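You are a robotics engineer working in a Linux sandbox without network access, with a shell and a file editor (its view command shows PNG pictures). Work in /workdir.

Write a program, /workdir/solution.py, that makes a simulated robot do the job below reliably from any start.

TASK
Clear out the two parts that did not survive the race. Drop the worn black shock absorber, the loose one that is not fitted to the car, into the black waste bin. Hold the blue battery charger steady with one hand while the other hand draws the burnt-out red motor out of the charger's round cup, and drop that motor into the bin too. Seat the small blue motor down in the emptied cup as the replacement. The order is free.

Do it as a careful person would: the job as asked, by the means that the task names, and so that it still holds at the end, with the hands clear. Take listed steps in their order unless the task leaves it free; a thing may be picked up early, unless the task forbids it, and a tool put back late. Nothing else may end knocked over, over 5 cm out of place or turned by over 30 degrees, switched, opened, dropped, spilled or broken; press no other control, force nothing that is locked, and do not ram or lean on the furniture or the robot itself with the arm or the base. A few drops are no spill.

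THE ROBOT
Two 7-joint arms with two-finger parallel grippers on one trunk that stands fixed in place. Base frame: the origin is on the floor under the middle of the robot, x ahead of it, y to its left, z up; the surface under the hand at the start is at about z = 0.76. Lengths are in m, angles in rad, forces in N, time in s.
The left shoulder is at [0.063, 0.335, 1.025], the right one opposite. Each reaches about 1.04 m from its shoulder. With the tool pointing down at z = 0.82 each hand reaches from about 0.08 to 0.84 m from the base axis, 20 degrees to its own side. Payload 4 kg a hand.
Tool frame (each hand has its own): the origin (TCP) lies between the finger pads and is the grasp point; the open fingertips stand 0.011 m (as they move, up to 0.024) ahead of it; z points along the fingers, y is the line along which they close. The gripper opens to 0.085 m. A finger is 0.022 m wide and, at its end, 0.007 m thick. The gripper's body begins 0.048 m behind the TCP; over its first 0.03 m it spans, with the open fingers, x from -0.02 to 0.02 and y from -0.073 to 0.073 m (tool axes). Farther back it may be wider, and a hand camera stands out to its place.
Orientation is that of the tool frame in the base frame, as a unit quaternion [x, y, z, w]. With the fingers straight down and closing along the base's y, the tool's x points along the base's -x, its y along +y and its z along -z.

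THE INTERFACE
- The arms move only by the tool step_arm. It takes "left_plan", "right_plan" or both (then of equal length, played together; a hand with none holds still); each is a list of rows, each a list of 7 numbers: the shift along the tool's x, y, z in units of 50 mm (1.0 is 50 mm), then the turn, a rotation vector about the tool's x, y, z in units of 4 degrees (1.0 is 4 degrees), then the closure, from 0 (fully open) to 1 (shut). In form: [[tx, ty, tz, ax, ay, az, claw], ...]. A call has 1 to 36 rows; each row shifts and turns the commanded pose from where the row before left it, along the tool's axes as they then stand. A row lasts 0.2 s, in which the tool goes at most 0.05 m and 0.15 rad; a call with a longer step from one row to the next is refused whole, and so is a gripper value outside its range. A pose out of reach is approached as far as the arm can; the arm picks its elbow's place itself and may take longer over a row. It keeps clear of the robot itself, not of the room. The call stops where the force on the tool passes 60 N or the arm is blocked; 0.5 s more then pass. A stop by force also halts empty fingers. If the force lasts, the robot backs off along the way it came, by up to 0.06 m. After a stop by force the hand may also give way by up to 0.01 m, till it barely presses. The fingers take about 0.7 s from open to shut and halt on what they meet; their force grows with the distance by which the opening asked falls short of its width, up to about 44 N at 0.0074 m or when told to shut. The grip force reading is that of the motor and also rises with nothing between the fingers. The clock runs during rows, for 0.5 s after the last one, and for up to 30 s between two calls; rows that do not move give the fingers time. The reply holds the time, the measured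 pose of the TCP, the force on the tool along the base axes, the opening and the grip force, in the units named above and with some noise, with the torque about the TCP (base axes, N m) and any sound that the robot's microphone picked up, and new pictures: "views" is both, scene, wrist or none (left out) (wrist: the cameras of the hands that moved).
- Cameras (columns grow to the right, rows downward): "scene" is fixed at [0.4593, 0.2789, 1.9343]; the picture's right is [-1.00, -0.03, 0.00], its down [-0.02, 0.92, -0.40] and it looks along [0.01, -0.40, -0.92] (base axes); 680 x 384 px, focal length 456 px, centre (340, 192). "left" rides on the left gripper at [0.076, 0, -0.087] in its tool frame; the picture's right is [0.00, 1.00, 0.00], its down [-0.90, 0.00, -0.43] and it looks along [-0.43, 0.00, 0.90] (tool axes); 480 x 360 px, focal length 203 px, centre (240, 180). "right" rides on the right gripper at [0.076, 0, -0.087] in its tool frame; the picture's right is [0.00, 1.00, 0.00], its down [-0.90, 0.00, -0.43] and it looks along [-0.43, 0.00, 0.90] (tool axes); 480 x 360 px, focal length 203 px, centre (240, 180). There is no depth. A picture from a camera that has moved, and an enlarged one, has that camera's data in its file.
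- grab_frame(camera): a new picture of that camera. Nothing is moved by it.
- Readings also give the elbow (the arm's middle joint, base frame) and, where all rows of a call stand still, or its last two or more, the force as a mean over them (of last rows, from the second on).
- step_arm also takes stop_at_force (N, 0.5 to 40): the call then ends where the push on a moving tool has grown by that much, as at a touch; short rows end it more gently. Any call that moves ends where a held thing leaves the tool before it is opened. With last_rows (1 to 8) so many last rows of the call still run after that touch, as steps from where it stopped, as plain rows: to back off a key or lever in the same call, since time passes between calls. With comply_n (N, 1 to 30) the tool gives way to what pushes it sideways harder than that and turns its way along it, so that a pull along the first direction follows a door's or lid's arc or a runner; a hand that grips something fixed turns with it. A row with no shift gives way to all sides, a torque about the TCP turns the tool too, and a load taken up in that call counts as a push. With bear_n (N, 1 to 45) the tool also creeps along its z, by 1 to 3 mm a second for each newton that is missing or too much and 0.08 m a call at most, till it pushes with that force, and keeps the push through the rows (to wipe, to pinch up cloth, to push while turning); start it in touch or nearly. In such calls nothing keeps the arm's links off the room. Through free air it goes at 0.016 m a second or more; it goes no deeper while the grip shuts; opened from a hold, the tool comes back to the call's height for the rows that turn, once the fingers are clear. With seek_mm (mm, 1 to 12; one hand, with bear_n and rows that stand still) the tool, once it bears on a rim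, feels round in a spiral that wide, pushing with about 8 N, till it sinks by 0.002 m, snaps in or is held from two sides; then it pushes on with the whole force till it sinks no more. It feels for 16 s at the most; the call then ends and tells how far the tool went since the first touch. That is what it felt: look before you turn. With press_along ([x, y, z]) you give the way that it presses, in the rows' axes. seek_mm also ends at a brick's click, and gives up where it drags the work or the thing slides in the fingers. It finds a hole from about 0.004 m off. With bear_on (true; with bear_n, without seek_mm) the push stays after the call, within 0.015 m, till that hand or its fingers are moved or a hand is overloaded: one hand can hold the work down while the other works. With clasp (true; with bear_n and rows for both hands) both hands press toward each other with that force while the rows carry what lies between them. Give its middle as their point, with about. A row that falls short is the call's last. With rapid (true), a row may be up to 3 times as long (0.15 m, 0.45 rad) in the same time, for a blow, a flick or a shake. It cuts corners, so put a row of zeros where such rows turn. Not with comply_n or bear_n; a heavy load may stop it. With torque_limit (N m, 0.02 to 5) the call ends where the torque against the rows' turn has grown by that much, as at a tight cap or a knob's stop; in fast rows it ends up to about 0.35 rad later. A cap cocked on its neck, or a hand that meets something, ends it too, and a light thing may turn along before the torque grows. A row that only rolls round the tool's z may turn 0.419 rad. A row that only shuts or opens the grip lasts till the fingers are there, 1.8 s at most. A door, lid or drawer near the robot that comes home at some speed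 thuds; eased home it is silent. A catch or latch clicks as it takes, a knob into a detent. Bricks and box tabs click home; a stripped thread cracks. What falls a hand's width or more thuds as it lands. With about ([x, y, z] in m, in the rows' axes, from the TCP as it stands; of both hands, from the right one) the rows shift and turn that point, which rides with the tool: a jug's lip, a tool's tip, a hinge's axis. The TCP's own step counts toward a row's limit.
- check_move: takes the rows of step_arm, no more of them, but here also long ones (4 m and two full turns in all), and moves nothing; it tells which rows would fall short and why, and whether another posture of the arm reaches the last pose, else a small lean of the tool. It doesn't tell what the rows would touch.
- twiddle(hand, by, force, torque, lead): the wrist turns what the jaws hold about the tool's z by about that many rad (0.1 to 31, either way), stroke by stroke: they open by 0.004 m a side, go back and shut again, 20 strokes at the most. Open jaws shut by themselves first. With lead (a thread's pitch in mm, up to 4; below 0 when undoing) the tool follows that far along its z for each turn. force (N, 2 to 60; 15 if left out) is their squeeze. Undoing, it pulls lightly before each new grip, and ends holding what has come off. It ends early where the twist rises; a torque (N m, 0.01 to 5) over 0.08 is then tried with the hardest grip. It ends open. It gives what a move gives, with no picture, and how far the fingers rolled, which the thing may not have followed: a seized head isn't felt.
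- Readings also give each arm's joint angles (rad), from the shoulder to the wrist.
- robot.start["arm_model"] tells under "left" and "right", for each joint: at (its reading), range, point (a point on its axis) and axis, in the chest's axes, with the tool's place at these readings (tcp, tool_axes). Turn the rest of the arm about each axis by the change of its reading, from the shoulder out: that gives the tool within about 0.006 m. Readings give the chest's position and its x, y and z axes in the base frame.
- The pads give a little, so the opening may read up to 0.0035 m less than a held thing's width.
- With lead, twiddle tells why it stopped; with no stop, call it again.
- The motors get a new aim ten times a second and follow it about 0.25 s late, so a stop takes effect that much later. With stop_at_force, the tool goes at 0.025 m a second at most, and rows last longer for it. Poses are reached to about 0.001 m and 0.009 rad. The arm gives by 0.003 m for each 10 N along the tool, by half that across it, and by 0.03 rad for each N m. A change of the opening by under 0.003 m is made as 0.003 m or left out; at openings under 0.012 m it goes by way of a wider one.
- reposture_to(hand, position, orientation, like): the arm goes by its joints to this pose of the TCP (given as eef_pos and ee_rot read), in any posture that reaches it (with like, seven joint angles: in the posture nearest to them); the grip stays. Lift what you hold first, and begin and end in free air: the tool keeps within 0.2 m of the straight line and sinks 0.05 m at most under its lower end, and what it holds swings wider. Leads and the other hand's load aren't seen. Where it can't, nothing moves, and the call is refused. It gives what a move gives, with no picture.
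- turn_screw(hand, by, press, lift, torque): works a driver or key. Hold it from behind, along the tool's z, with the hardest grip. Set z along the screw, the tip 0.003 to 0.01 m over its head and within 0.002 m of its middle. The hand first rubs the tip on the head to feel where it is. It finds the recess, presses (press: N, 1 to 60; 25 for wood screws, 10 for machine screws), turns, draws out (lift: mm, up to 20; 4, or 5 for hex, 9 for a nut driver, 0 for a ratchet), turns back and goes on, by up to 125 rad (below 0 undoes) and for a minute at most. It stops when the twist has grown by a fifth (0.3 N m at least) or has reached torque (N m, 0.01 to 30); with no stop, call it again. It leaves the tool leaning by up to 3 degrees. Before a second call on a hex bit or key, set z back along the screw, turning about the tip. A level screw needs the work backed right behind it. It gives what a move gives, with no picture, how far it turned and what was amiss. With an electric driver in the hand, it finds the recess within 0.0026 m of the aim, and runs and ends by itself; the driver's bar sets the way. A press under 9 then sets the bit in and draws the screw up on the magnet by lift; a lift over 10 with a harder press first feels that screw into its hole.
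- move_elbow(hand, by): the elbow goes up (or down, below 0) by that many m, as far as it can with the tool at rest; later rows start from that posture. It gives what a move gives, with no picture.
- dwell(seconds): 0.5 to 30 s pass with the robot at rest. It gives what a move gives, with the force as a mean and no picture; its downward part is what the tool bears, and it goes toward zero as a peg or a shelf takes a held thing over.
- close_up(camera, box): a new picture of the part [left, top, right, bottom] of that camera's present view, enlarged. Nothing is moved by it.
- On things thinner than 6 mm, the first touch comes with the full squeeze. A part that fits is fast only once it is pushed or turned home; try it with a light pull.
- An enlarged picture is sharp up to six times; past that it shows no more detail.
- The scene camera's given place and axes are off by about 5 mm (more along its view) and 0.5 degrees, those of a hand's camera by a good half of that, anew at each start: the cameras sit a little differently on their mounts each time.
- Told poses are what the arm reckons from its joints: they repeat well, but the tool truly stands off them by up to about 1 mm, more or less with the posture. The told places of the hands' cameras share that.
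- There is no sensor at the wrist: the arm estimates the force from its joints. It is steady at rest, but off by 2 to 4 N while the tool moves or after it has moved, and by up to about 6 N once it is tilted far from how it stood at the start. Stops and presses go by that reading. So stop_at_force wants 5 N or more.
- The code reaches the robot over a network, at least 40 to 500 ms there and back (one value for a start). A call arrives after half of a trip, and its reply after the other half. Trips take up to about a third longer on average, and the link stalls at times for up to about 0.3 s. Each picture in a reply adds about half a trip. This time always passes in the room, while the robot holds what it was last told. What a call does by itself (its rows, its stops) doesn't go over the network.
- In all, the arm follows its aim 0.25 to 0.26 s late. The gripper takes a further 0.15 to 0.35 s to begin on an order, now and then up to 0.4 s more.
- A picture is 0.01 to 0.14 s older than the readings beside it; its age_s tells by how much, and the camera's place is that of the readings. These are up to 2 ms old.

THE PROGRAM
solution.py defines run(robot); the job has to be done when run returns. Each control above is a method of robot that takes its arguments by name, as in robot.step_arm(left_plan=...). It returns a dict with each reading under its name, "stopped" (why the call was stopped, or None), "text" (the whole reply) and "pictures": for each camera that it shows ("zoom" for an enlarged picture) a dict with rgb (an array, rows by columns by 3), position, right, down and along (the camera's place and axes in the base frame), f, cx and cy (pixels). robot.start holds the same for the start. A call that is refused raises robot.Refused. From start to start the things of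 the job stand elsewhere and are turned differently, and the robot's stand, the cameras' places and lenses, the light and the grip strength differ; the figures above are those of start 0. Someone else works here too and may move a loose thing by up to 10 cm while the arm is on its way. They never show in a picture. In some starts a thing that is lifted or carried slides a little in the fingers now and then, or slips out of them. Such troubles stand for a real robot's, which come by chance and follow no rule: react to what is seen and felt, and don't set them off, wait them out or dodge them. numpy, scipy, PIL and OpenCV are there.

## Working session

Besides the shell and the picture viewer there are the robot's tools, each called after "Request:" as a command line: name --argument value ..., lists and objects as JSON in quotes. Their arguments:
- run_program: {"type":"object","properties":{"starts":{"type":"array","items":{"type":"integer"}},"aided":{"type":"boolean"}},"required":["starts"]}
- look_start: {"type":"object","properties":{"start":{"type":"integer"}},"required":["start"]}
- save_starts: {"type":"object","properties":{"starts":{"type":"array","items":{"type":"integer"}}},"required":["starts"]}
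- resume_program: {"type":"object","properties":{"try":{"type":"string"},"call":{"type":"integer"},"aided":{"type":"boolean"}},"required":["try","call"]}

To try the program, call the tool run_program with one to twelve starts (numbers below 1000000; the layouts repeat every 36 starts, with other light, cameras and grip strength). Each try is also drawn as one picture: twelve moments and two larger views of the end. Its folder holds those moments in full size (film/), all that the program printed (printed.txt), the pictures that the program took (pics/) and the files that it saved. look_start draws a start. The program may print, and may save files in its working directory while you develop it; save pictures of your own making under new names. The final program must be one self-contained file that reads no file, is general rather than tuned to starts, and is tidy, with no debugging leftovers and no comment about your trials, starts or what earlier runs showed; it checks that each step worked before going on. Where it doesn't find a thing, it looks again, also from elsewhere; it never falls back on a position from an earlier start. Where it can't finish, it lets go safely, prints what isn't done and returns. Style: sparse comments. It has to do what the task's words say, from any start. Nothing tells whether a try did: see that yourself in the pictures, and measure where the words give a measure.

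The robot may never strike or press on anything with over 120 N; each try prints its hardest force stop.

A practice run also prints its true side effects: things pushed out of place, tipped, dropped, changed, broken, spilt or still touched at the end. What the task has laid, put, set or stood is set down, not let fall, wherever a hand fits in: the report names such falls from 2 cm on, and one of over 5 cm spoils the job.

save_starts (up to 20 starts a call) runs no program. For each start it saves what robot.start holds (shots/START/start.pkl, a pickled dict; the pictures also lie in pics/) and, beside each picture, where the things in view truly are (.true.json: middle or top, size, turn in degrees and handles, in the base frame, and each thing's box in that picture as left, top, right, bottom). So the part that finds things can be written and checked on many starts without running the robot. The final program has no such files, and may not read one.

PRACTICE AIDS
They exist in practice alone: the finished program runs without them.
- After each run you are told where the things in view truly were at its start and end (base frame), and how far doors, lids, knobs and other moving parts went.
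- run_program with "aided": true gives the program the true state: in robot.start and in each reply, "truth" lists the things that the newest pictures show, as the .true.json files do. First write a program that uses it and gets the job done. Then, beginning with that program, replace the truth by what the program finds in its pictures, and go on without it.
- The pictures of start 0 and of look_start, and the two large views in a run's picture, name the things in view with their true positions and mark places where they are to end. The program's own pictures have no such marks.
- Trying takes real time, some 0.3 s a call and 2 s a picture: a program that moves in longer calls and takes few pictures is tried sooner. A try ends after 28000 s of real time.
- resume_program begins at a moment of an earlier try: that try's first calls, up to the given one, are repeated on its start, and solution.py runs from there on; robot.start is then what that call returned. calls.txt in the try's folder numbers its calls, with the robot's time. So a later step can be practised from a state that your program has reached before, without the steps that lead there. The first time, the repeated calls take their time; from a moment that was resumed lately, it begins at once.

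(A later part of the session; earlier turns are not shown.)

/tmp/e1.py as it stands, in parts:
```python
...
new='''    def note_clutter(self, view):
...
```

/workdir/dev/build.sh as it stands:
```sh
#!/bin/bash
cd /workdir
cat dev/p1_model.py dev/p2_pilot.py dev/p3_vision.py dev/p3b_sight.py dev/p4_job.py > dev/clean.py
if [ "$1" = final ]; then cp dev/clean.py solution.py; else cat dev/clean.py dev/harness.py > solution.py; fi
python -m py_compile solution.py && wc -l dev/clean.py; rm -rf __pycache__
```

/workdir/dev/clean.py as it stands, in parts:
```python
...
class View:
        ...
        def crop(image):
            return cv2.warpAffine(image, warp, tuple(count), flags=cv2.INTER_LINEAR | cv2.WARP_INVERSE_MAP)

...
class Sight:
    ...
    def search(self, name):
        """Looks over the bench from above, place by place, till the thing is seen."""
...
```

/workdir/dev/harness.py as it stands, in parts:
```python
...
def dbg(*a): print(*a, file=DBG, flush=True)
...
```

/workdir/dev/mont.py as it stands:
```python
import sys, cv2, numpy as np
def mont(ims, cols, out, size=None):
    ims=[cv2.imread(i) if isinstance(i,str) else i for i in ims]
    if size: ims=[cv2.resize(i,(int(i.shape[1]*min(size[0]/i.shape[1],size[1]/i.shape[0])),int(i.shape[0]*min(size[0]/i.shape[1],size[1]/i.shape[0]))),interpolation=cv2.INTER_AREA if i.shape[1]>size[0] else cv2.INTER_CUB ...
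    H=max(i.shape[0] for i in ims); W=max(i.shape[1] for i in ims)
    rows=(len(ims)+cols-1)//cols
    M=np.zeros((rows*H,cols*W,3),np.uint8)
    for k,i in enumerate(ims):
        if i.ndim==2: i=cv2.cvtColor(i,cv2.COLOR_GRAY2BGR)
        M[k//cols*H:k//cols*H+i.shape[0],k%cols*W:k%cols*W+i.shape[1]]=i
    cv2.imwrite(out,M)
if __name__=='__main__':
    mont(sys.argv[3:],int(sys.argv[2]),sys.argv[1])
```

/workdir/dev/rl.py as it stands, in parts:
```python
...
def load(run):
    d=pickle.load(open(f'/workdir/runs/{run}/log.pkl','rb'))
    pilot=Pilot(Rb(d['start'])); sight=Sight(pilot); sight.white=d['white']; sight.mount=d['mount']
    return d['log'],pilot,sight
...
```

```bash
cd /workdir; sed -n 860,927p solution.py; sed -n 960,1180p solution.py
```

```text
    y, tip = width / 2, tip_reach(width)
    # The ends of each edge of a pad, and the direction of its lighter side.
    edges = np.array([[(0.011, y + 0.0014, tip - 0.035), (0.011, y + 0.0014, tip - 0.002), (0, 1, 0)],
                      [(0.011, y + 0.0075, tip - 0.035), (0.011, y + 0.0075, tip - 0.018), (0, -1, 0)],
                      [(0.011, y + 0.002, tip - 0.0375), (0.011, y + 0.007, tip - 0.0375), (0, 0, 1)],
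                      [(-0.011, y, tip - 0.035), (-0.011, y, tip - 0.004), (0, -1, 0)],
                      [(-0.008, y, tip), (0.009, y, tip), (0, -1, 0)]])
    edges = np.vstack([edges, edges * [1, -1, 1]])
    points = np.linspace(edges[:, 0], edges[:, 1], 7)
    lighter, darker = ((points + side * edges[:, 2]).reshape(-1, 3) for side in (0.0008, -0.0008))
    light, error = np.log(view.colour.mean(2) + 0.05), np.zeros(3)
    for step in (0.001, 0.0002):
        errors = error + np.transpose(grid(np.arange(-11, 12), np.arange(-11, 12), np.arange(-18, 19))) * step @ view.axes
        a, b = (sample(light, view.project(tool[0] + side @ tool[1].T - errors[:, None])) for side in (lighter, darker))
        contrast = np.tanh((a - b) / 0.35).mean(1)
        error = errors[np.argmax(contrast)]
    return error @ tool[1] if contrast.max() > 0.5 else np.zeros(3)


def disc(size):
    return cv2.getStructuringElement(cv2.MORPH_ELLIPSE, (size, size))


def thinned(spots):
    """The highest of the spots in each square of a coarse grid."""
    spots = spots[np.argsort(-spots[:, 2], kind="stable")]
    return spots[np.unique(spots[:, :2] // 0.012, axis=0, return_index=True)[1]]


class Sight:
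    """Keeps track of where the things are."""

    SURE = {"bin": 0.45, "charger": 0.24, "red": 0.45, "blue": 0.45, "shock": 0.42}
    CELLS = np.dstack(np.meshgrid(np.arange(0.1, 1.15, 0.004), np.arange(-0.8, 0.8, 0.004), [0.795]))
    SPACE = np.stack(grid(np.arange(0.1, 1.15, 0.005), np.arange(-0.8, 0.8, 0.005), 0.768 + 0.008 * np.arange(13)),
                     -1, dtype=np.float32).reshape(320, -1, 3)

    def __init__(self, pilot):
        self.pilot, self.known = pilot, {}
        self.lost = {"shock": None, "blue": None}  # things to be found, and where they last were
        self.glimpsed = set()  # things seen only in passing
        self.white, self.mount = {}, {}
        self.dark, self.lumps = np.zeros(self.CELLS.shape[:2], bool), np.empty((0, 3))
        self.line, self.air = np.zeros((2, *self.SPACE.shape[:2]), bool)
        self.cord = []

    def solids(self, without=()):
        solids = [solid for name, pose in self.known.items() if name not in without for solid in SOLIDS[name](pose)]
        return solids + [post(lump, 0.02, 0.825) for lump in self.lumps]

    def ground(self, point):
        if "charger" in self.known and within(DECK, local(self.known["charger"], point)):
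            return DECK_Z
        xy = local(board_of(self.known["bench"]), point)
        return BOARD_Z if within(BOARD, xy) else PLATE_Z if within(PLATE, xy) else TABLE_Z

    def cup(self):
        return np.r_[placed(self.known["charger"], CUP), CUP_FLOOR_Z]

    def in_cup(self, name):
        if name not in self.known or "charger" not in self.known:
            return False
        off = self.known[name][0] - self.cup()
        return self.known[name][1][2, 2] > 0.98 and abs(off[2]) < 0.008 and np.hypot(*off[:2]) < 0.009

    def in_bin(self, point, margin):
        return np.linalg.norm((point - self.known["bin"][0])[..., :2], axis=-1) < BIN_RADIUS - margin

    def look(self, camera):
        picture = self.pilot.call("grab_frame", camera=camera)["pictures"][camera]
        if camera in HANDS and camera not in self.mount:
            self.mount[camera] = mount_error(self.view(camera, picture), self.pilot.pose(camera), self.pilot.width(camera))
        view, bench = self.view(camera, picture), self.known.get("bench")
        if bench:
            self.known["bench"] = bench[0] + view.bench_error(bench), bench[1]
        return view

    def zoom(self, camera, view, name, pose, load=True):
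        """An enlarged view of the thing."""
        pixels = np.clip(np.vstack([outline[2] for outline in view.outlines(name, pose)]), 0, view.size)
        share = np.clip(np.max((np.ptp(pixels, axis=0) * 1.1 + 30) / view.size), 0.25, 1)
        corner = np.clip((pixels.min(0) + pixels.max(0) - share * view.size) / 2, 0, (1 - share) * view.size)
        frame = [int(v) for v in (*corner, *(corner + share * view.size))]
        return self.view(camera, self.pilot.call("close_up", camera=camera, box=frame)["pictures"]["zoom"], load)

    def orient(self):
        """Finds the bench, the bin and the charger, with the wrists turned anew for each further look."""
        pilot, views = self.pilot, []
        for roll in (0, 1.2, -2.4):
            for hand in HANDS if roll else ():
                pilot.glide(hand, [(pilot.aim[hand][0], pilot.aim[hand][1] @ turn(UP, roll))])
            views += [self.look(camera) for camera in ("scene", *HANDS)]
            (best, rough), (second, _) = overlay(views, "bench", TABLE_Z, 0.77, 0.01, np.radians(np.arange(0, 360, 5)), 2)
            yaws = yaw_of(rough) + np.radians(np.arange(-3, 4))
            self.known["bench"] = overlay(views, "bench", TABLE_Z, 0.77, 0.004, yaws, 1)[0][1]
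            for name in ("bin", "charger"):
                score, pose = self.candidates(views, name)[0]
                if score > self.SURE[name]:
                    self.known[name] = pose
            if best > 1.1 * second and len(self.known) == 3:
                break
        if best <= 1.1 * second or "bin" not in self.known:
            raise Trouble("the bench and the bin cannot be made out")
        for view in views:
            self.note_clutter(view)

    def may_lie(self, view, point):
        """Whether the view could show a loose thing here, rather than something of like colour on the bench."""
        xy, tall = local(self.known["bench"], point), [box(self.known["bench"], *part) for part in FIXTURES + CALIPER]
        line = point + UP * 0.01 + unit(view.eye - point) * np.arange(0.01, 0.25, 0.015)[:, None]
        return within(TABLE, xy, 0.02) and distance_to(tall, line).min() > -0.008

    def candidates(self, views, name):
        """Likenesses and poses of the thing in the pictures, the best first."""
        if name == "bin":
            poses = overlay(views, name, TABLE_Z, 0.98, 0.01, np.zeros(1))
            return best_first(polish(views, name, pose, 0.02) for _, pose in poses)
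        if name == "charger":
            poses = overlay(views, name, DECK_Z, DECK_Z, 0.005, np.radians(np.arange(0, 360, 10)), 4)
            return best_first(polish(views, name, pose, 0.008, 0.1) for _, pose in poses)
        found = []
        for view in views:
            for pixel in view.blobs(LOOKS[name][0][0], BOARD_Z):
                levels = [level for level in (TABLE_Z, BOARD_Z, DECK_Z) if self.may_lie(view, view.on_level(pixel, level + 0.01))]
                poses = [(view.on_level(pixel, level + height) - r @ middle_of(name), r)
                         for level in levels for r, height in rests(name, level)
                         if abs(self.ground(view.on_level(pixel, level + height)) - level) < 0.007]
                poses = best_first((likeness([view], name, pose), pose) for pose in poses)
                if poses and poses[0][0] > -0.15:
                    poses = best_first(polish([view], name, pose, 0.003, 0.15, (1,)) for _, pose in poses[:12])
                    found.append(best_first(polish([view], name, pose, 0.002, 0.08) for _, pose in poses[:3])[0])
        return best_first(found)

    def settle(self, view, name, pose):
        """Fits the thing to the picture's edges, and then to the surface that it stands or lies on."""
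        if name == "charger":
            base, rotation = view.fit(name, pose, [0.01, 0.01, 0.0015, 0, 0, 0.05])
            return np.r_[base[:2], DECK_Z], rotation
        free = view.fit(name, pose, [0.01, 0.01, 0.008, 0.15, 0.15, 0.15])
        middle, axis = free[0] + free[1] @ middle_of(name), free[1][:, 2]
        if axis[2] > 0.975:
            rotation, height, swing = np.eye(3), middle_of(name)[2], 0
        elif abs(axis[2]) < (0.35 if name == "shock" else 0.2):
            rotation, height, swing = pointing(unit(axis * [1, 1, 0])), SHOCK_RADIUS if name == "shock" else MOTOR_RADIUS, 0.1
        else:
            return free
        length = np.outer((-0.018, 0, 0.018), rotation[:, 2])
        around = middle + 0.005 * heading(np.arange(8) * np.pi / 4)
        levels = np.array([max(map(self.ground, place + length)) for place in around])
        misses = middle[2] + 0.002 - height - levels
        if np.abs(misses).min() > (0.006 + 0.02 * np.linalg.norm(view.eye - middle) if swing else 0.025):
            return free
        middle = view.on_level(view.project(middle), levels[np.argmin(np.abs(misses))] + height)
        return view.fit(name, (middle - rotation @ middle_of(name), rotation), [0.005, 0.005, 0, 0, 0, swing], reach=0.003)

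    def in_sight(self, view, name):
        pose = self.known[name]
        middle = pose[0] + pose[1] @ middle_of(name) * [1, 1, 0] + UP * 0.02
        line = middle + (view.eye - middle) * np.linspace(0.1, 1, 15)[:, None]
        return view.likeness(name, pose)[1] > 0.75 and distance_to(self.solids((name,)), line).min() > 0.01

    def forget(self, name):
        if name in self.known and name not in ("bin", "charger"):
            self.lost[name] = self.known.pop(name)[0]

    def detect(self, name, hand, view):
        """Looks for the thing in a hand's view, first where it was, and makes sure of it in an enlarged view."""
        def guesses():
            if name in self.known:
                yield self.near_known(view, name)
            yield from self.candidates([view], name)[:3]

        for score, pose in guesses():
            if score > 0.5 * self.SURE[name]:
                near = self.zoom(hand, view, name, pose)
                tries = [(0, pose)] + ([] if name == "charger" else self.candidates([near], name)[:1])
                fits = [(rough, self.settle(near, name, guess)) for rough, guess in tries]
                fits = [(likeness([near], name, fit), rough, fit) for rough, fit in fits]
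                score, pose = max(max(fit[:2]) for fit in fits), best_first(fits)[0][2]
            if score > self.SURE[name]:
                self.note(name, pose)
                return True
        return False

    def near_known(self, view, name):
        return polish([view], name, self.known[name], 0.004, 0.05)

    def has_moved(self, name, hand):
        view = self.look(hand)
        score, pose = self.near_known(view, name)
        return view.likeness(name, self.known[name])[1] > 0.4 and (
            score < 0.3 * self.SURE[name] or np.linalg.norm(pose[0] - self.known[name][0]) > 0.012)

    def review(self, view, but):
        """Takes note of what else the view shows: things that have moved, and clutter."""
        for name in [name for name in ("charger", "red", "blue", "shock") if name != but]:
            gone = name in self.known and self.in_sight(view, name) and self.near_known(view, name)[0] < 0.1
            if gone:
                self.forget(name)
            if gone or name in self.lost:
                score, pose = next(iter(self.candidates([view], name)), (0, None))
                if score > self.SURE[name]:
                    self.note(name, pose)
                    self.glimpsed.add(name)
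        self.note_clutter(view)

    def note_clutter(self, view):
        """Maps dark things on the open bench: thick ones like the charger's plug, and thin ones like its cord."""
        bench, light = self.known["bench"], view.colour.max(2)
        solids = [solid for name, pose in self.known.items() if name != "bench" for solid in SOLIDS[name](pose)]
        solids += [box(bench, *fixture[:4], max(fixture[4], 0.81)) for fixture in FIXTURES]
        free = cv2.erode(view.free, np.ones((9, 9)), borderValue=0)
        free[int(0.62 * len(free)):] *= view.eye[2] > 1.6
        pixels = view.project(self.CELLS)
        now = sample(light, pixels) < np.where(self.dark, 0.58, 0.48)
        news = (now != self.dark) & (sample(free, pixels) > 0.9) & (unit(view.eye - self.CELLS)[..., 2] > 0.72)
        news[news] = self.over_open_bench(view, self.CELLS[news], solids)
        self.dark[news] = now[news]
        spots = thinned(self.CELLS[cv2.erode(np.uint8(self.dark), disc(7)) > 0])
        shade = distance_to([box(bench, *FIXTURES[0])], spots) < 0.09  # the cabinet's shade is as dark
        self.lumps = spots[(distance_to(solids, spots) > 0.015) & ~shade]
        if view.eye[2] < TABLE_Z + 0.48:
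            self.note_cord(view, light, free, solids + [box(bench, *part) for part in CALIPER])

    def note_cord(self, view, light, free, solids):
        """The cord may arch high over the bench: it is wherever one view shows a thin dark line and none shows air."""
        size = 2 * int(view.f * 0.005 / max(view.eye[2] - 0.8, 0.1)) + 1
        contrast = light / cv2.morphologyEx(light, cv2.MORPH_CLOSE, disc(2 * size + 3)).clip(0.3)
        pixels = view.project(self.SPACE)
        light, contrast = (sample(cv2.erode(picture, disc(size)), pixels) for picture in (light, contrast))
        shown = sample(free, pixels) > 0.9
        self.air |= shown & (light > 0.55) & (contrast > 0.72)
        news = shown & (light < 0.48) & (contrast < 0.6) & ~self.air & ~self.line & (unit(view.eye - self.SPACE)[..., 2] > 0.6)
        self.line[news] = self.over_open_bench(view, self.SPACE[news], solids, 0.014)
        spots = self.SPACE[self.line & ~self.air]
        spots = thinned(spots[distance_to(solids, spots) > 0.012])
        piece = connected_components(np.linalg.norm(spots[:, None, :2] - spots[:, :2], axis=2) < 0.03)[1]
        self.cord = [post(spot, 0.004, spot[2] + 0.006) for spot in spots[np.bincount(piece)[piece] > 8]]

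    def over_open_bench(self, view, points, solids, seam=0.0):
        """Whether the points are seen against bare bench, that far from the pit board's dark edge."""
        bench = self.known["bench"]
        feet = view.eye + (points - view.eye) * (view.eye[2] - 0.766) / (view.eye[2] - points[:, 2:])
        lines = feet[:, None] + (view.eye - feet)[:, None] * np.linspace(0, 1, 20)[:, None] ** 2
        xy = local(board_of(bench), feet)
        return (within(TABLE, local(bench, feet), -0.02) & ~within(PLATE, xy, 0.025)
                & (within(BOARD, xy, -seam) | ~within(BOARD, xy, seam)) & (distance_to(solids, lines).min(1) > 0.008))

    def inspect(self, name, hand):
        """Looks at the thing from where the hand is, and searches for it if it is not to be seen from there."""
        view = self.look(hand)
        if self.detect(name, hand, view):
            self.review(view, name)
        else:
            self.search(name)

    def search(self, name):
        """Looks over the bench from above, place by place, till the thing is seen."""
        self.forget(name)
        bench = self.known["bench"]
        places = placed(bench, [(-0.05, -0.05), (0.0, 0.1), (-0.3, 0.0), (-0.55, 0.05), (-0.3, 0.33), (-0.55, 0.35),
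                                (-0.18, -0.3), (-0.42, -0.25), (-0.62, -0.2), (-0.5, -0.5), (-0.15, -0.52)])
        hints, last = [], self.known[name][0] if name in self.known else self.lost.get(name)
        if last is not None:
            places = places[np.argsort(np.linalg.norm(places - last[:2], axis=1))]
            hints = [pose[0][:2] for score, pose in self.candidates([self.look("scene")], name)[:1] if score > 0.25]
            hints.append(last[:2])
        for place in (*hints, *places):
            hand = self.look_down_on(np.r_[place, BOARD_Z + 0.02])
            if hand:
                view = self.look(hand)
                if self.detect(name, hand, view):
                    self.review(view, name)
                    return
                self.note_clutter(view)
        raise Missing(f"the {NAMES[name]} is nowhere to be seen")

    def need(self, name):
        if name not in self.known:
            self.search(name)

    def look_down_on(self, point):
        """Brings a free hand's camera over the point, and tells which; None if neither gets there."""
        pilot, solids, found = self.pilot, self.solids(), []
        azimuth, tilt, roll, distance = grid(np.radians(np.arange(0, 360, 30)), np.radians([0, 15, 30, 45, 60]),
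                                             np.radians(np.arange(0, 360, 45)), [0.27, 0.35, 0.43])
        rotation = leaning(azimuth, tilt, roll)
        line = rotation @ unit(np.array([-0.2, 0, 1]))
        eye = point - line * distance[:, None]
```

```bash
cd /workdir; cat dev/harness.py; cat dev/cord5.py; cat dev/rl.py | head -60
```

```text
import pickle, time, traceback, functools
DBG = open("dbg.txt", "w")
LOG = []
def dbg(*a): print(*a, file=DBG, flush=True)
def _f(v, k=3): return "[" + " ".join(f"{x:.{k}f}" for x in np.ravel(v)) + "]"
def _desc(r):
    z = r.rotation[:, 2]
    return f"{r.hand[0]} {_f(r.position)} az{np.degrees(np.arctan2(z[1], z[0])):.0f} t{np.degrees(np.arccos(min(1, -z[2]))):.0f}{'v' if r.rotation[2, 0] < -0.05 else ''} w{r.width * 1000:.0f} m{r.merit:.1f}"
_run = run
_S = {"truth": {}, "pics": 0, "depth": 0}
def _wrap(cls, name, show=lambda *a, **k: "", res=None):
    f = getattr(cls, name)
    @functools.wraps(f)
    def g(self, *a, **k):
        pilot = getattr(self, "pilot", self)
        dbg(" " * _S["depth"] + f"{name} {show(*a, **k)} t={pilot.state['t']:.0f}")
        _S["depth"] += 1
        try:
            r = f(self, *a, **k)
            if res: dbg(" " * _S["depth"] + "->", res(self, r, *a))
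            return r
        except Trouble as e:
            if not hasattr(e, "told"): dbg(" " * _S["depth"] + "!!", type(e).__name__, e); e.told = 1
            raise
        finally:
            _S["depth"] -= 1
    setattr(cls, name, g)
def _err(name, pose):
    T = _S["truth"]
    key = {"bin": "waste bin", "charger": "battery charger", "shock": "shock absorber"}.get(name, "electric motor")
    c = pose[0] + (pose[1][:, 2] * 0.027 if name in ("red", "blue") else 0)
    ts = T.get(key)
    s = f"{_f(c)} " + (f"yaw{np.degrees(yaw_of(pose)):.0f}" if name in ("bin", "charger") else f"ax{_f(pose[1][:, 2], 2)}")
    if not ts: return s
    t = min(ts, key=lambda t: np.linalg.norm(c - t["centre"]))
    e = (c - t["centre"]) * 1000
    return s + f" err{_f(e[:2] if name in ('bin', 'charger') else e, 1)} true yaw{t['yaw']:.0f} tilt{t['tilt']:.0f}"
_call = Pilot.call
def _loud(self, tool, **a):
    try:
        r = _call(self, tool, **a)
    except NoWay as e:
        dbg("REFUSED", e, {k: _f(v) for k, v in a.items() if k in ("position", "like")}, [_f(self.joints(h)) for h in HANDS])
        raise
    if r.get("pictures"):
        _S["pics"] += 1
        for cam, pic in r["pictures"].items():
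            LOG.append(dict(n=_S["pics"], cam=a.get("camera"), zoom=cam == "zoom", pic=pic, truth=r.get("truth"), known=dict(_S["job"].sight.known), clutter=(_S["job"].sight.lumps, list(_S["job"].sight.cord)), load=dict(self.load),
                            held=(_S["job"].hand, _S["job"].held, _S["job"].grasp), state={k: v for k, v in self.state.items() if k not in ("pictures", "text", "truth")}))
        now = {}
        for t in r.get("truth") or []:
            if "centre" in t: now.setdefault(t["name"], []).append(t)
        _S["truth"].update(now)
    extra = [l for l in r["text"].split("\n") if l and not l.startswith(("left_", "right_", "chest", "t:", "truth", "left joints", "right joints")) and "cx and cy" not in l]
    extra = [l[:170] for l in extra if "taken" not in l]
    if extra and not r.get("pictures"): dbg(" " * _S["depth"] + "#", tool, self.state["t"], extra)
    return r
Pilot.call = _loud
for _n in ("discard", "pick_up", "close_in"): _wrap(Job, _n, lambda n, *a: n)
for _n in ("seat_blue", "draw_red", "throw_away", "put_down", "hover", "push_out"): _wrap(Job, _n)
_wrap(Job, "carry", res=lambda s, r, *a: f"{_f(s.pilot.aim[s.hand][0])} tilt {np.degrees(np.arccos(-s.pilot.aim[s.hand][1][2, 2].clip(-1, 1))):.0f}")
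_wrap(Job, "lower_into_bin", res=lambda s, r, *a: _f(s.pilot.aim[s.hand][0]))
_wrap(Job, "lower_into_cup", res=lambda s, r, *a: f"{r} base {_f(s.pilot.pose(s.hand)[0] + s.pilot.pose(s.hand)[1] @ s.grasp[0], 4)} F{_f(s.pilot.force(s.hand), 1)}")
_wrap(Job, "pinch", lambda n, r, *a: _desc(r), lambda s, _, n, r, *a: f"width {s.pilot.width(r.hand):.4f}")
_wrap(Job, "come_to", lambda r: _desc(r))
_wrap(Pilot, "park", lambda h, *a: h)
_wrap(Sight, "search", lambda n: n)
_wrap(Sight, "orient", res=lambda s, r: f"bench {_f(s.known['bench'][0])} {np.degrees(yaw_of(s.known['bench'])):.0f} " + " ".join(_err(n, p) for n, p in s.known.items() if n != "bench"))
_wrap(Sight, "look_down_on", lambda p: _f(p), lambda s, r, *a: r)
_wrap(Sight, "in_hand", res=lambda s, r, h, n, g, v: f"pic{_S['pics']} moved {_f((r[0] - g[0]) * 1000, 1)} " + _err(n, (s.pilot.pose(h)[0] + s.pilot.pose(h)[1] @ r[0], s.pilot.pose(h)[1] @ r[1])))
_note, _forget, _detect, _review = Sight.note, Sight.forget, Sight.detect, Sight.review
def _n(self, name, pose): dbg(" " * _S["depth"] + f"= {name} pic{_S['pics']}", _err(name, pose)); _note(self, name, pose)
def _g(self, name):
    if name in self.known: dbg(" " * _S["depth"] + f"forget {name} pic{_S['pics']}")
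    _forget(self, name)
def _d(self, name, hand, view):
    r = _detect(self, name, hand, view)
    if not r: dbg(" " * _S["depth"] + f"NOT SEEN {name} pic{_S['pics']}")
    return r
_clutter = Sight.note_clutter
def _r(self, view):
    was = self.lumps; _clutter(self, view)
    if was.shape != self.lumps.shape and len(self.lumps): dbg(" " * _S["depth"] + f"lumps {len(self.lumps)} {_f(self.lumps.min(0))} {_f(self.lumps.max(0))} cords {len(self.cord)}")
Sight.note, Sight.forget, Sight.detect, Sight.note_clutter = _n, _g, _d, _r
_init = Job.__init__
def _i(self, robot):
    _init(self, robot); _S["job"] = self
    for h in HANDS:
        if self.pilot.width(h) < 0.08: self.pilot.grip(h, OPEN)
Job.__init__ = _i
def run(robot):
    try:
        _run(robot)
    except Exception:
        dbg(traceback.format_exc()); print("CRASH", traceback.format_exc()[-300:])
    finally:
        s = _S["job"].sight
        dbg("end t", _S["job"].pilot.state["t"], "cpu", round(time.process_time()))
        pickle.dump(dict(log=LOG, white=s.white, mount=s.mount, start={k: v for k, v in robot.start.items() if k != "pictures"}), open("log.pkl", "wb"))
import sys,time; sys.path.insert(0,'/workdir/dev')
from cord2 import *
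for run in sys.argv[1:]:
    for l,pilot,sight,dt in replay(run):
        if not('shock' in sight.known and 'red' not in sight.known): continue
        job=Job.__new__(Job); job.pilot,job.sight,job.failed=pilot,sight,[]
        pose=sight.known['shock']; others=sight.solids(('shock',)); S=sight.solids()
        p,r,m=shock_grips(pose,(-0.008,-0.004,0.002),others)
        z=r[:,:,2]; az=np.degrees(np.arctan2(z[:,1],z[:,0])); t=np.degrees(np.arccos(-z[:,2]))
        low=p[:,2]-tip_drop(r,0.016)<pose[0][2]-0.005
        q,idx=pilot.arms['right'].postures(p,r,(-1,-.5,0,.5,1)); ok=np.zeros(len(p),bool); ok[idx[pilot.arms['right'].slack(q)>0.12]]=True
        print(run,np.round(pose[0],3),np.round(pose[1][:,2],2))
        for k in np.flatnonzero(ok&low&(az>15)&(t<53)&(r[:,2,0]>0)):
            out=[]
            for w in (0.036,0.046):
                b=hand_balls(w); c=p[k]+b[:,:3]@r[k].T
                d=np.array([distance_to([s],c)-b[:,3]-b[:,4] for s in S]); i,j=np.unravel_index(d.argmin(),d.shape)
                out.append(f"w{w*1000:.0f} {d.min()*1000:5.1f} s{i}/{S[i][7]:.3f} b{j} cl{closing_room(p[k:k+1],r[k:k+1],w,0.016,others)[0]*1000:.1f}")
            print(f"  az{az[k]:.0f} t{t[k]:.0f} m{m[k]:.1f}",*out)
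        break
"""Replay helper: rebuild views from a run's log."""
import sys,pickle,glob; sys.path.insert(0,'/workdir/dev')
from mont import mont
exec(open('/workdir/dev/clean.py').read())
class Rb:
    def __init__(s,st): s.start=st
def load(run):
    d=pickle.load(open(f'/workdir/runs/{run}/log.pkl','rb'))
    pilot=Pilot(Rb(d['start'])); sight=Sight(pilot); sight.white=d['white']; sight.mount=d['mount']
    return d['log'],pilot,sight
def at(L,pilot,sight,n,load=True):
    l=[l for l in L if l['n']==n][0]; pilot.state=l['state']; pilot.load=dict(l['load']); sight.known=dict(l['known'])
    for h in HANDS: pilot.aim[h]=pilot.pose(h)
    return l,sight.view(l['cam'],l['pic'],load)
def show(v,items=(),k=1):
    im=np.clip(v.colour[:,:,::-1]*200,0,255); im=(im*(0.55+0.45*v.free[...,None])+(1-v.free[...,None])*[0,40,0]).astype(np.uint8)
    im=cv2.resize(im,None,fx=k,fy=k,interpolation=cv2.INTER_CUBIC)
    for n,pose in items:
        for _,_,poly in v.outlines(n,pose): cv2.polylines(im,[np.round(np.clip((poly+.5)*k-.5,-1e4,1e4)*16).astype(np.int32)],True,(0,255,255),1,cv2.LINE_AA,4)
    return im
if __name__=='__main__':
    ims=[]
    for a in sys.argv[1:]:
        if '_' in a: L,pilot,sight=load(a+'/..' if False else a); tag=a; continue
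        l,v=at(L,pilot,sight,int(a))
        im=show(v,[(n,p) for n,p in l['known'].items() if n in(('red','blue','shock','bin') if 'B' in sys.argv[0:1]+[__import__('os').environ.get('B','')] else ('red','blue','shock'))]); cv2.putText(im,f'{tag} {a}',(3,14),0,0.5,(0,0,255),1); ims.append(cv2.resize(im,(480,360)))
    while len(ims)%3 and len(ims)>3: ims.append(ims[0]*0)
    cv2.imwrite('/workdir/v/rl.png',np.vstack([np.hstack(ims[i:i+3]) for i in range(0,len(ims),3)]))
```

```bash
cd /workdir/runs; python ../dev/cal.py /workdir/v/x.png 0.93 -0.03 066_start910103; cut -c1-60 066_start910103/calls.txt | awk '{printf "%s:%s:%s ",$1,$2,$4}'; ls 066_start910103/pics | grep png | tr '\n' ' '; python - <<'E'
from PIL import Image
im=Image.open('/workdir/v/x.png'); w,h=im.size
S=Image.new('RGB',(w//2*2,h*4))
S.paste(im.crop((0,0,w//2,h)).resize((w,h*2)),(0,0)); S.paste(im.crop((w//2,0,w,h)).resize((w,h*2)),(0,2*h)); S.save('/workdir/v/x.png')
E
```

```text
1:0.1:grab_frame 2:0.6:grab_frame 3:1.2:grab_frame 4:7.7:step_arm 5:13.3:reposture_to 6:13.5:grab_frame 7:14.3:close_up 8:18.1:reposture_to 9:18.3:grab_frame 10:18.8:close_up 11:24.3:step_arm 12:27.4:reposture_to 13:28.3:step_arm 14:28.6:grab_frame 15:29.0:close_up 16:33.2:reposture_to 17:37.7:reposture_to 18:38.7:step_arm 19:38.9:grab_frame 20:39.3:close_up 21:43.4:step_arm 22:43.7:grab_frame 23:46.0:step_arm 24:46.2:grab_frame 25:48.7:step_arm 26:50.0:step_arm 27:51.6:step_arm 28:53.9:step_arm 29:57.5:reposture_to 30:58.4:step_arm 31:58.6:grab_frame 32:59.0:close_up 33:61.4:step_arm 34:61.6:grab_frame 35:64.1:step_arm 36:64.3:grab_frame 37:66.8:step_arm 38:69.0:step_arm 39:71.9:step_arm 40:73.4:step_arm 41:74.3:step_arm 42:76.1:step_arm 43:76.4:grab_frame 44:82.5:step_arm 45:82.8:grab_frame 46:88.2:step_arm 47:89.5:step_arm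 48:90.6:step_arm 49:93.7:step_arm 50:94.0:grab_frame 51:95.7:step_arm 52:97.2:grab_frame 53:98.9:step_arm 54:100.4:reposture_to 55:103.4:reposture_to 56:103.7:grab_frame 57:104.7:close_up 58:110.6:step_arm 59:115.4:reposture_to 60:117.8:reposture_to 61:120.4:reposture_to 62:121.3:step_arm 63:121.6:grab_frame 64:122.0:close_up 65:125.6:step_arm 66:128.0:reposture_to 67:129.5:reposture_to 68:130.5:step_arm 69:130.7:grab_frame 70:133.0:step_arm 71:133.3:grab_frame 72:135.8:step_arm 73:137.7:step_arm 74:139.7:step_arm 75:139.9:grab_frame 76:148.1:step_arm 77:148.3:grab_frame 78:151.8:step_arm 79:153.3:step_arm 80:154.5:step_arm 81:156.8:step_arm 82:157.0:grab_frame 83:158.7:step_arm 84:168.1:step_arm 85:171.3:reposture_to 86:172.2:step_arm 87:172.4:grab_frame 88:172.8:close_up 89:178.3:step_arm 90:178.6:grab_frame 91:180.8:step_arm 92:181.1:grab_frame 93:183.7:step_arm 94:185.6:step_arm 95:187.6:step_arm 96:192.2:step_arm 97:192.4:grab_frame 98:192.8:close_up 99:193.5:close_up 100:194.8:step_arm 101:197.9:step_arm 102:199.2:step_arm 103:201.0:step_arm 104:201.2:grab_frame 105:201.6:close_up 106:202.0:close_up 107:205.3:reposture_to 108:207.7:reposture_to 000_left.png 000_right.png 000_scene.png 001_scene.png 002_left.png 003_right.png 008_left.png 009_zoom.png 011_left.png 013_zoom.png 018_left.png 019_zoom.png 025_left.png 026_zoom.png 028_left.png 031_left.png 040_right.png 041_zoom.png 044_right.png 047_right.png 055_scene.png 058_right.png 065_right.png 067_scene.png 072_left.png 073_zoom.png 081_right.png 082_zoom.png 088_right.png 091_right.png 095_scene.png 098_right.png 104_right.png 110_left.png 111_zoom.png 114_left.png 116_left.png 122_left.png 123_zoom.png 124_zoom.png 129_left.png 130_zoom.png 131_zoom.png 
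```

View /workdir/v/x.png

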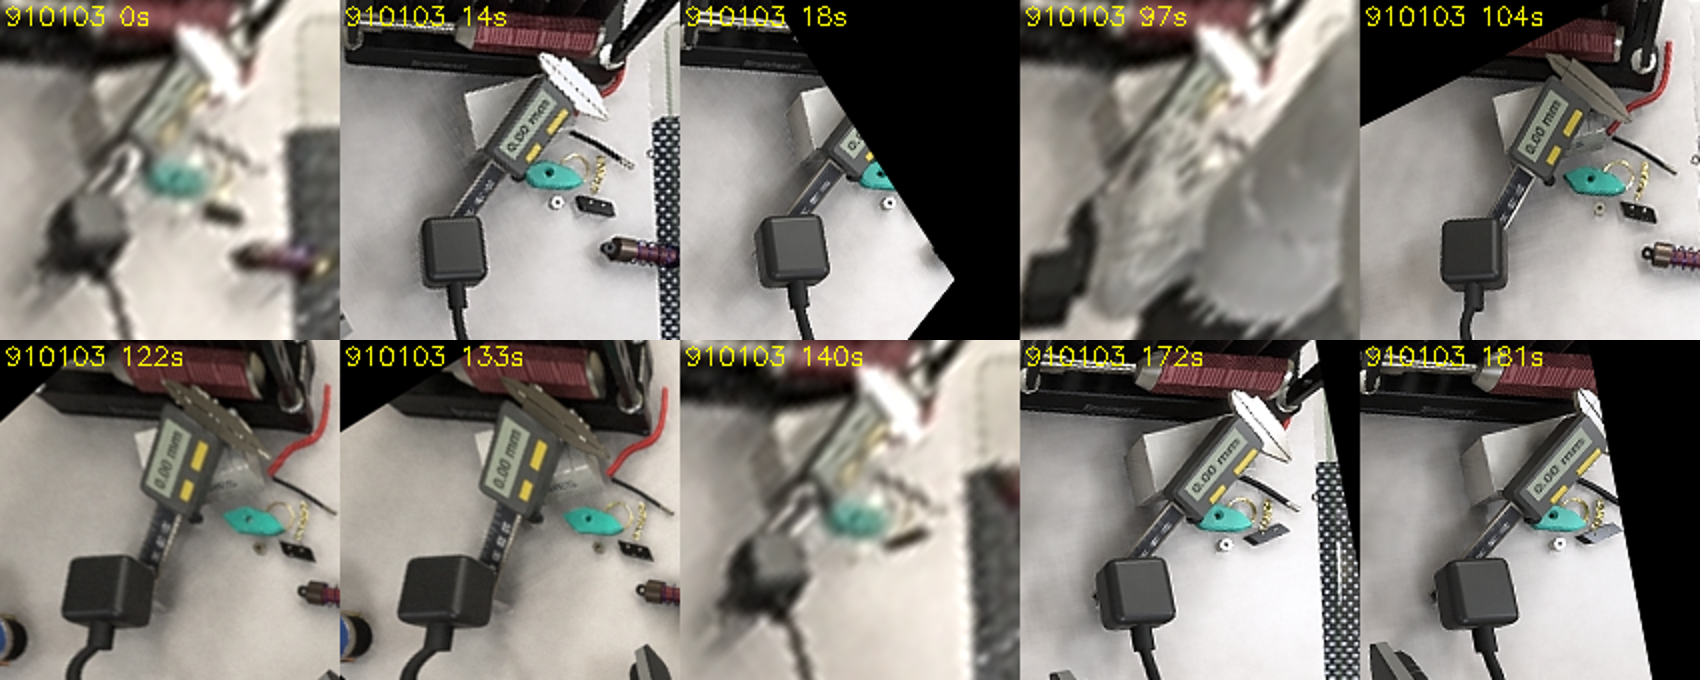

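```bash
cd /workdir/runs; python - <<'E'
from PIL import Image
import json,numpy as np,cv2
d='066_start910103/pics/'
names=['081_right','082_zoom','088_right','091_right']
S=Image.new('RGB',(1600,1200))
for i,n in enumerate(names):
    im=Image.open(d+n+'.png').convert('RGB').resize((800,600),Image.LANCZOS); S.paste(im,((i%2)*800,(i//2)*600))
    j=json.load(open(d+n+'.json')); print(n,{k:np.round(j[k],3).tolist() for k in('position','right','down','along')})
S.save('/workdir/v/a.png')
# rectified, board level
out=[]
for n in ['072_left','073_zoom','091_right','110_left']:
    j=json.load(open(d+n+'.json')); im=cv2.imread(d+n+'.png'); N=480
    a,b=np.meshgrid(np.linspace(0.06,-0.06,N),np.linspace(0.06,-0.06,N))
    P=np.dstack([0.905+b,-0.105+a,0*a+0.776])-j['position']; z=P@j['along']
    u=j['cx']+j['f']*(P@j['right'])/z; v=j['cy']+j['f']*(P@j['down'])/z
    r=cv2.remap(im,u.astype('f4'),v.astype('f4'),cv2.INTER_CUBIC)
    for k in range(0,N,40): cv2.line(r,(k,0),(k,6),(0,0,255)); cv2.line(r,(0,k),(6,k),(0,0,255))
    out.append(r)
cv2.imwrite('/workdir/v/b.png',np.hstack(out))
E
```

```text
081_right {'position': [0.84, -0.162, 0.974], 'right': [0.669, -0.743, 0.002], 'down': [-0.719, -0.648, -0.254], 'along': [0.19, 0.168, -0.967]}
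082_zoom {'position': [0.84, -0.162, 0.974], 'right': [0.669, -0.743, 0.002], 'down': [-0.719, -0.648, -0.254], 'along': [0.19, 0.168, -0.967]}
088_right {'position': [0.835, -0.159, 0.974], 'right': [0.526, -0.851, -0.0], 'down': [-0.824, -0.509, -0.25], 'along': [0.213, 0.131, -0.968]}
091_right {'position': [0.854, -0.148, 0.947], 'right': [0.526, -0.851, 0.0], 'down': [-0.824, -0.509, -0.25], 'along': [0.212, 0.131, -0.968]}
```

View /workdir/v/a.png

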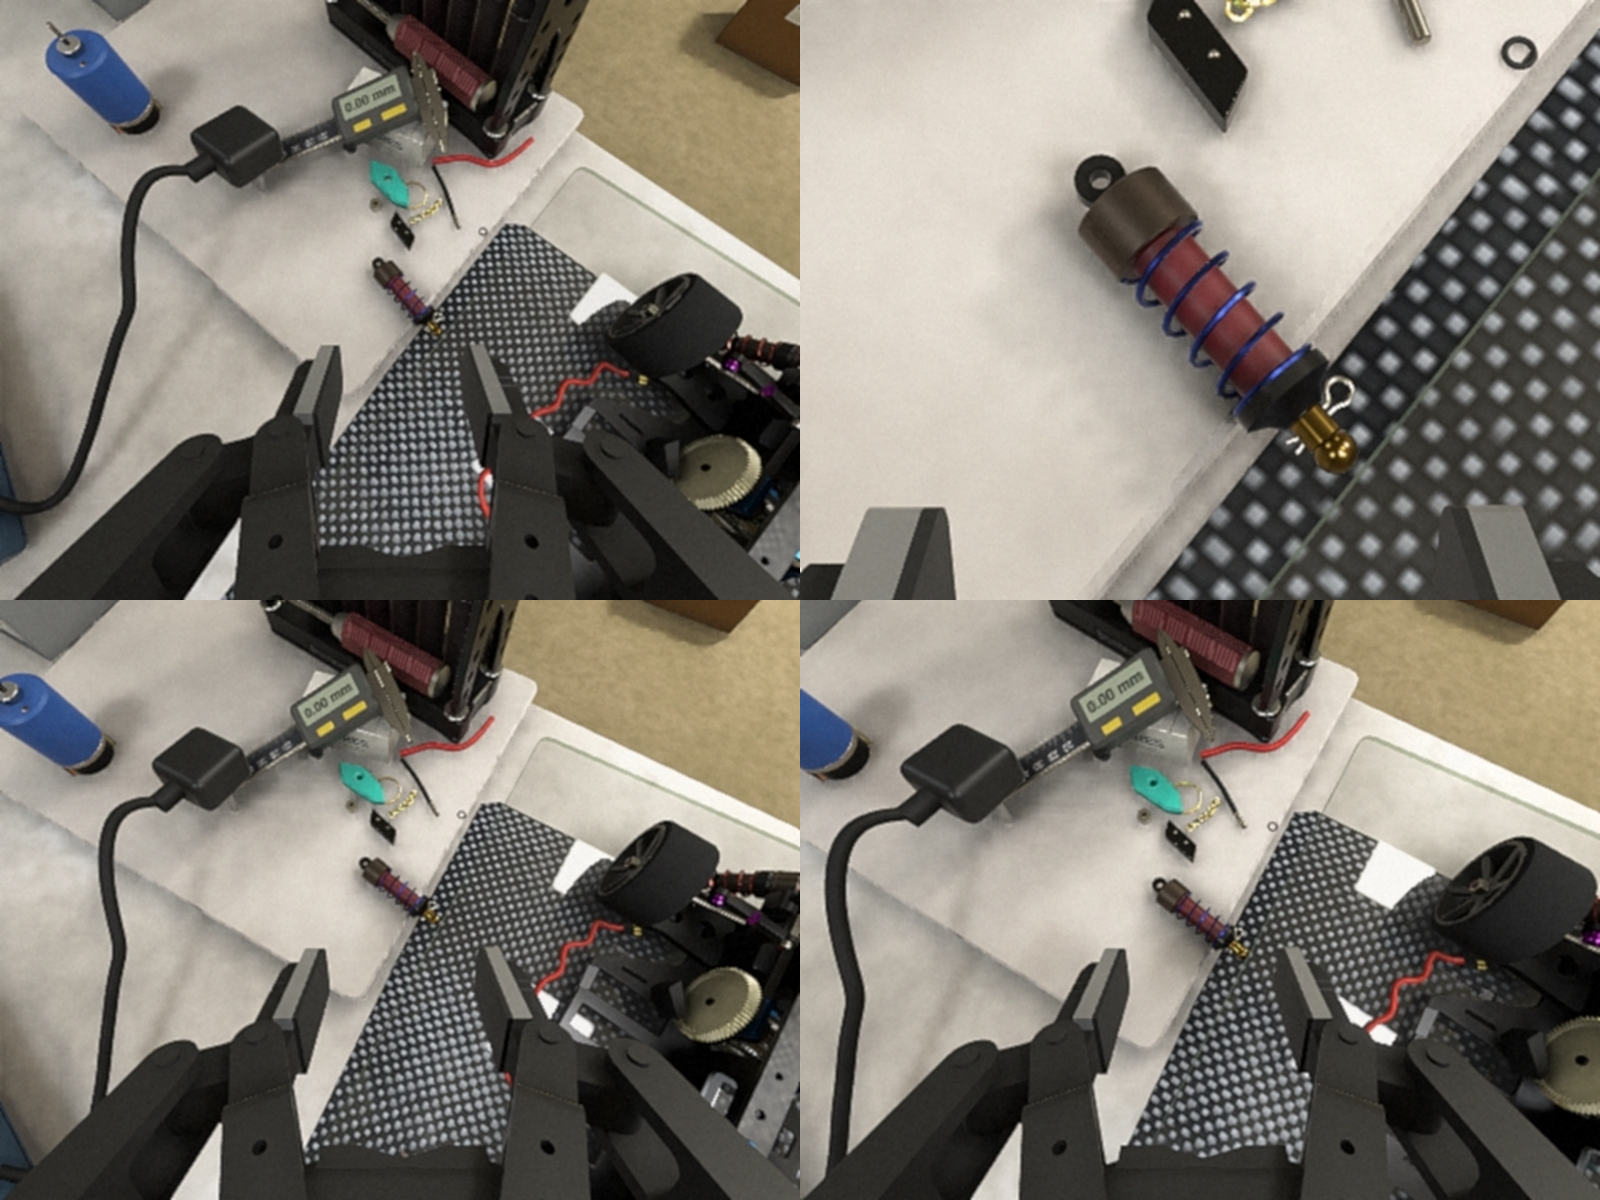

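View /workdir/v/b.png

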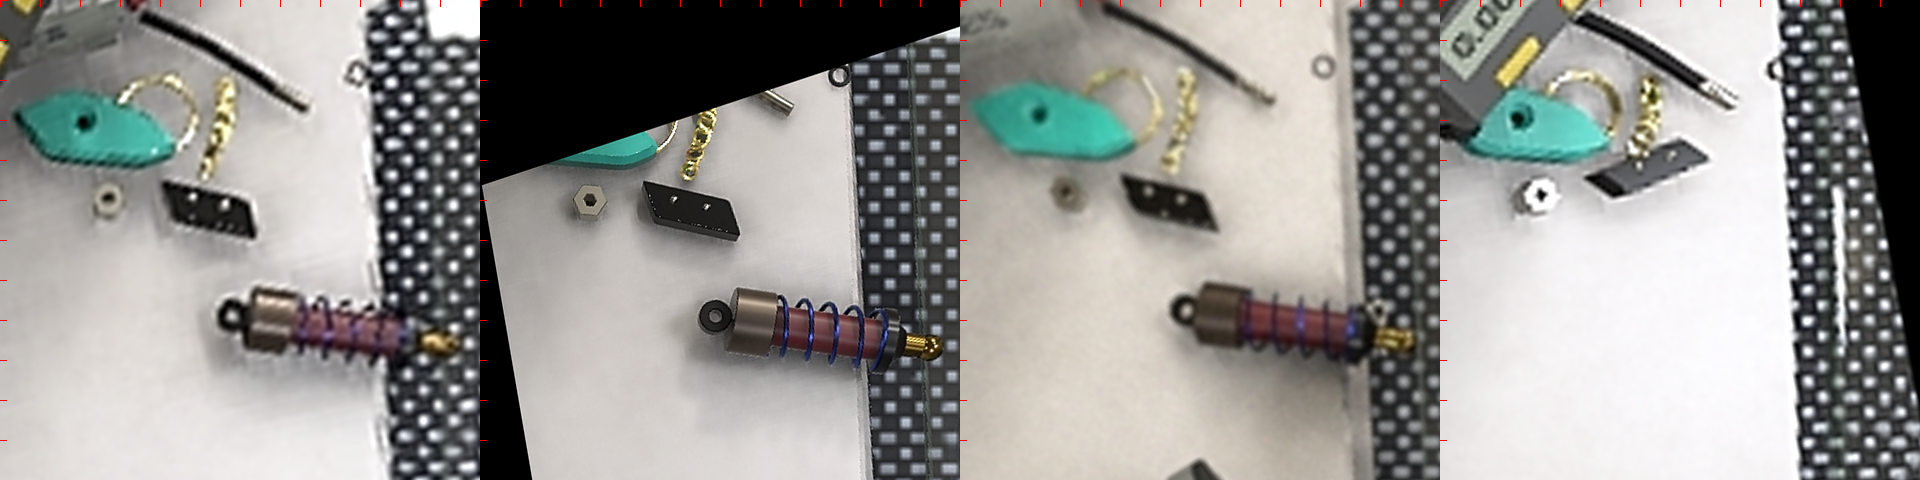

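```bash
cd /workdir/runs; cat > ../dev/skews.py <<'E'
import re,glob,numpy as np,collections
rows=[]
for f in sorted(glob.glob('/workdir/runs/*/dbg.txt')):
    run=f.split('/')[-2]
    if int(run[:3])<20: continue
    L=open(f).read().split('\n'); ax=None
    for i,l in enumerate(L):
        m=re.search(r'= shock pic\d+ \[(.*?)\] ax\[(.*?)\]',l)
        if m: pos=np.array(m[1].split(),float); ax=np.array(m[2].split(),float)
        m=re.search(r'pinch ([lr]) \[(.*?)\] az(-?\d+) t(\d+)(v?) w(\d+) m(\S+)',l)
        if m and ax is not None and np.linalg.norm(np.array(m[2].split(),float)[:2]-pos[:2])<0.03 and float(m[2].split()[2])<0.812 and int(m[6]) in(30,36,46,56,85):
            sk=(float(m[3])-np.degrees(np.arctan2(ax[1],ax[0]))+90)%180-90
            res=next((x.strip() for x in L[i+1:i+8] if '->' in x or '!!' in x),'')
            slip=any('slipped' in x for x in L[i+1:i+6])
            rows.append((abs(sk),run,int(run.split('start')[1])%36,m[1],int(m[4]),int(m[6]),m[7],res[:44],slip,pos[2]))
rows.sort(reverse=True)
for r in rows:
    if r[0]>27: print(f"{r[0]:.0f}",*r[1:])
print(collections.Counter((int(r[0]//10)*10,'width' in r[7]) for r in rows if r[0]<=27))
E
python ../dev/skews.py; cd ..; dev/build.sh
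```

```text
90 065_start900059 23 r 40 85 -3.5 -> width 0.0612 False 0.781
90 028_start7 7 l 40 85 -1.4 -> width 0.0613 False 0.781
90 028_start2 2 l 30 85 -1.4 -> width 0.0612 False 0.781
89 028_start1 1 l 35 85 -1.3 -> width 0.0612 False 0.781
83 065_start900008 8 r 0 56 -2.1 -> width 0.0160 False 0.781
82 034_start161 17 l 0 56 0.1 -> width 0.0160 False 0.781
82 034_start152 8 l 0 56 -0.9 -> width 0.0160 False 0.781
82 029_start125 17 l 0 56 0.1 -> width 0.0160 False 0.781
82 029_start116 8 r 0 56 -0.9 -> width 0.0159 False 0.781
55 056_start900035 35 l 50 56 -9.2 -> width 0.0164 False 0.781
51 034_start179 35 l 55 46 -3.2 -> width 0.0157 False 0.781
50 033_start143 35 r 40 46 -2.6 -> width 0.0159 False 0.781
46 034_start167 23 l 50 46 -2.2 -> width 0.0160 False 0.781
45 023_start31 31 r 15 46 -1.4 -> width 0.0161 False 0.768
45 024_start15 15 r 20 56 -1.5 -> width 0.0163 True 0.768
40 027_start15 15 r 25 30 -4.6 !! Trouble the grip missed the shock absorbe False 0.768
40 065_start900167 23 r 45 46 -1.7 -> width 0.0160 False 0.781
40 056_start900013 13 r 40 46 -1.9 -> width 0.0159 False 0.781
40 030_start131 23 r 45 46 -1.8 -> width 0.0160 False 0.781
40 020_start23 23 r 45 46 -1.8 -> width 0.0160 False 0.781
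40 065_start900095 23 r 25 56 -3.9 !! Trouble the grip missed the shock absorbe False 0.773
40 029_start121 13 l 40 36 -1.5 -> width 0.0163 False 0.781
40 065_start900095 23 r 40 36 -1.9 -> width 0.0160 False 0.773
40 034_start157 13 l 40 36 -1.4 -> width 0.0159 False 0.781
39 065_start900131 23 r 45 46 -1.9 -> width 0.0161 False 0.781
36 030_start133 25 l 40 36 -1.1 -> width 0.0163 False 0.781
35 056_start900025 25 r 40 36 -1.5 -> width 0.0164 True 0.781
35 034_start148 4 r 40 36 -1.4 -> width 0.0161 False 0.781
35 029_start112 4 r 40 36 -1.3 -> width 0.0164 False 0.781
35 021_start9 9 r 35 56 -0.4 -> width 0.0151 False 0.781
35 033_start149 5 l 55 36 -1.3 -> width 0.0158 False 0.781
35 021_start5 5 l 50 36 -1.3 -> width 0.0163 False 0.781
35 065_start900095 23 r 45 30 -3.2 !! Trouble the grip missed the shock absorbe False 0.781
35 065_start900023 23 r 45 36 -1.4 -> width 0.0164 False 0.781
35 056_start900023 23 r 45 36 -1.6 -> width 0.0160 False 0.781
35 056_start763619 23 r 45 36 -1.7 -> width 0.0157 False 0.781
35 034_start207 27 r 40 36 -1.0 -> width 0.0159 False 0.781
35 029_start119 11 r 40 36 -1.0 -> width 0.0163 False 0.781
34 033_start171 27 r 40 36 -0.9 -> width 0.0159 False 0.781
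34 030_start135 27 r 40 36 -0.9 -> width 0.0160 False 0.781
34 020_start7 7 r 40 46 -0.7 -> width 0.0160 False 0.781
31 033_start142 34 l 45 36 -0.9 -> width 0.0164 False 0.781
31 033_start141 33 l 40 36 -0.7 -> width 0.0163 False 0.781
31 030_start132 24 l 50 36 -1.0 -> width 0.0163 False 0.781
30 065_start900031 31 r 40 46 -0.7 -> width 0.0160 False 0.781
30 034_start155 11 r 40 36 -2.8 -> width 0.0161 False 0.781
30 034_start150 6 r 35 56 -0.2 -> width 0.0161 False 0.781
30 030_start134 26 r 30 46 -0.2 -> width 0.0160 False 0.781
30 030_start129 21 r 30 56 -0.0 -> width 0.0161 False 0.781
30 029_start114 6 r 35 36 -0.3 -> width 0.0161 False 0.781
30 020_start9 9 r 35 36 -0.5 -> width 0.0161 False 0.781
30 020_start33 33 l 45 36 -0.7 -> width 0.0164 False 0.781
30 030_start128 20 l 50 36 -1.1 -> width 0.0165 False 0.781
30 020_start2 2 l 40 36 -1.0 -> width 0.0163 False 0.781
30 033_start151 7 r 40 36 -0.6 -> width 0.0163 False 0.781
30 033_start144 0 r 30 46 -0.1 -> width 0.0164 False 0.781
30 030_start130 22 r 30 56 -0.0 -> width 0.0160 False 0.781
30 024_start15 15 r 15 56 0.2 -> width 0.0156 False 0.768
29 033_start146 2 l 40 36 -0.8 -> width 0.0158 False 0.781
29 056_start900021 21 r 30 56 -0.0 -> width 0.0160 False 0.781
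29 034_start153 9 r 35 56 -0.4 -> width 0.0160 False 0.781
29 030_start138 30 r 30 36 -0.3 -> width 0.0160 False 0.781
29 030_start127 19 r 30 56 -0.0 -> width 0.0165 False 0.781
Counter({(20, True): 16, (10, True): 8, (0, True): 5, (20, False): 2, (10, False): 1})
1906 dev/clean.py
```

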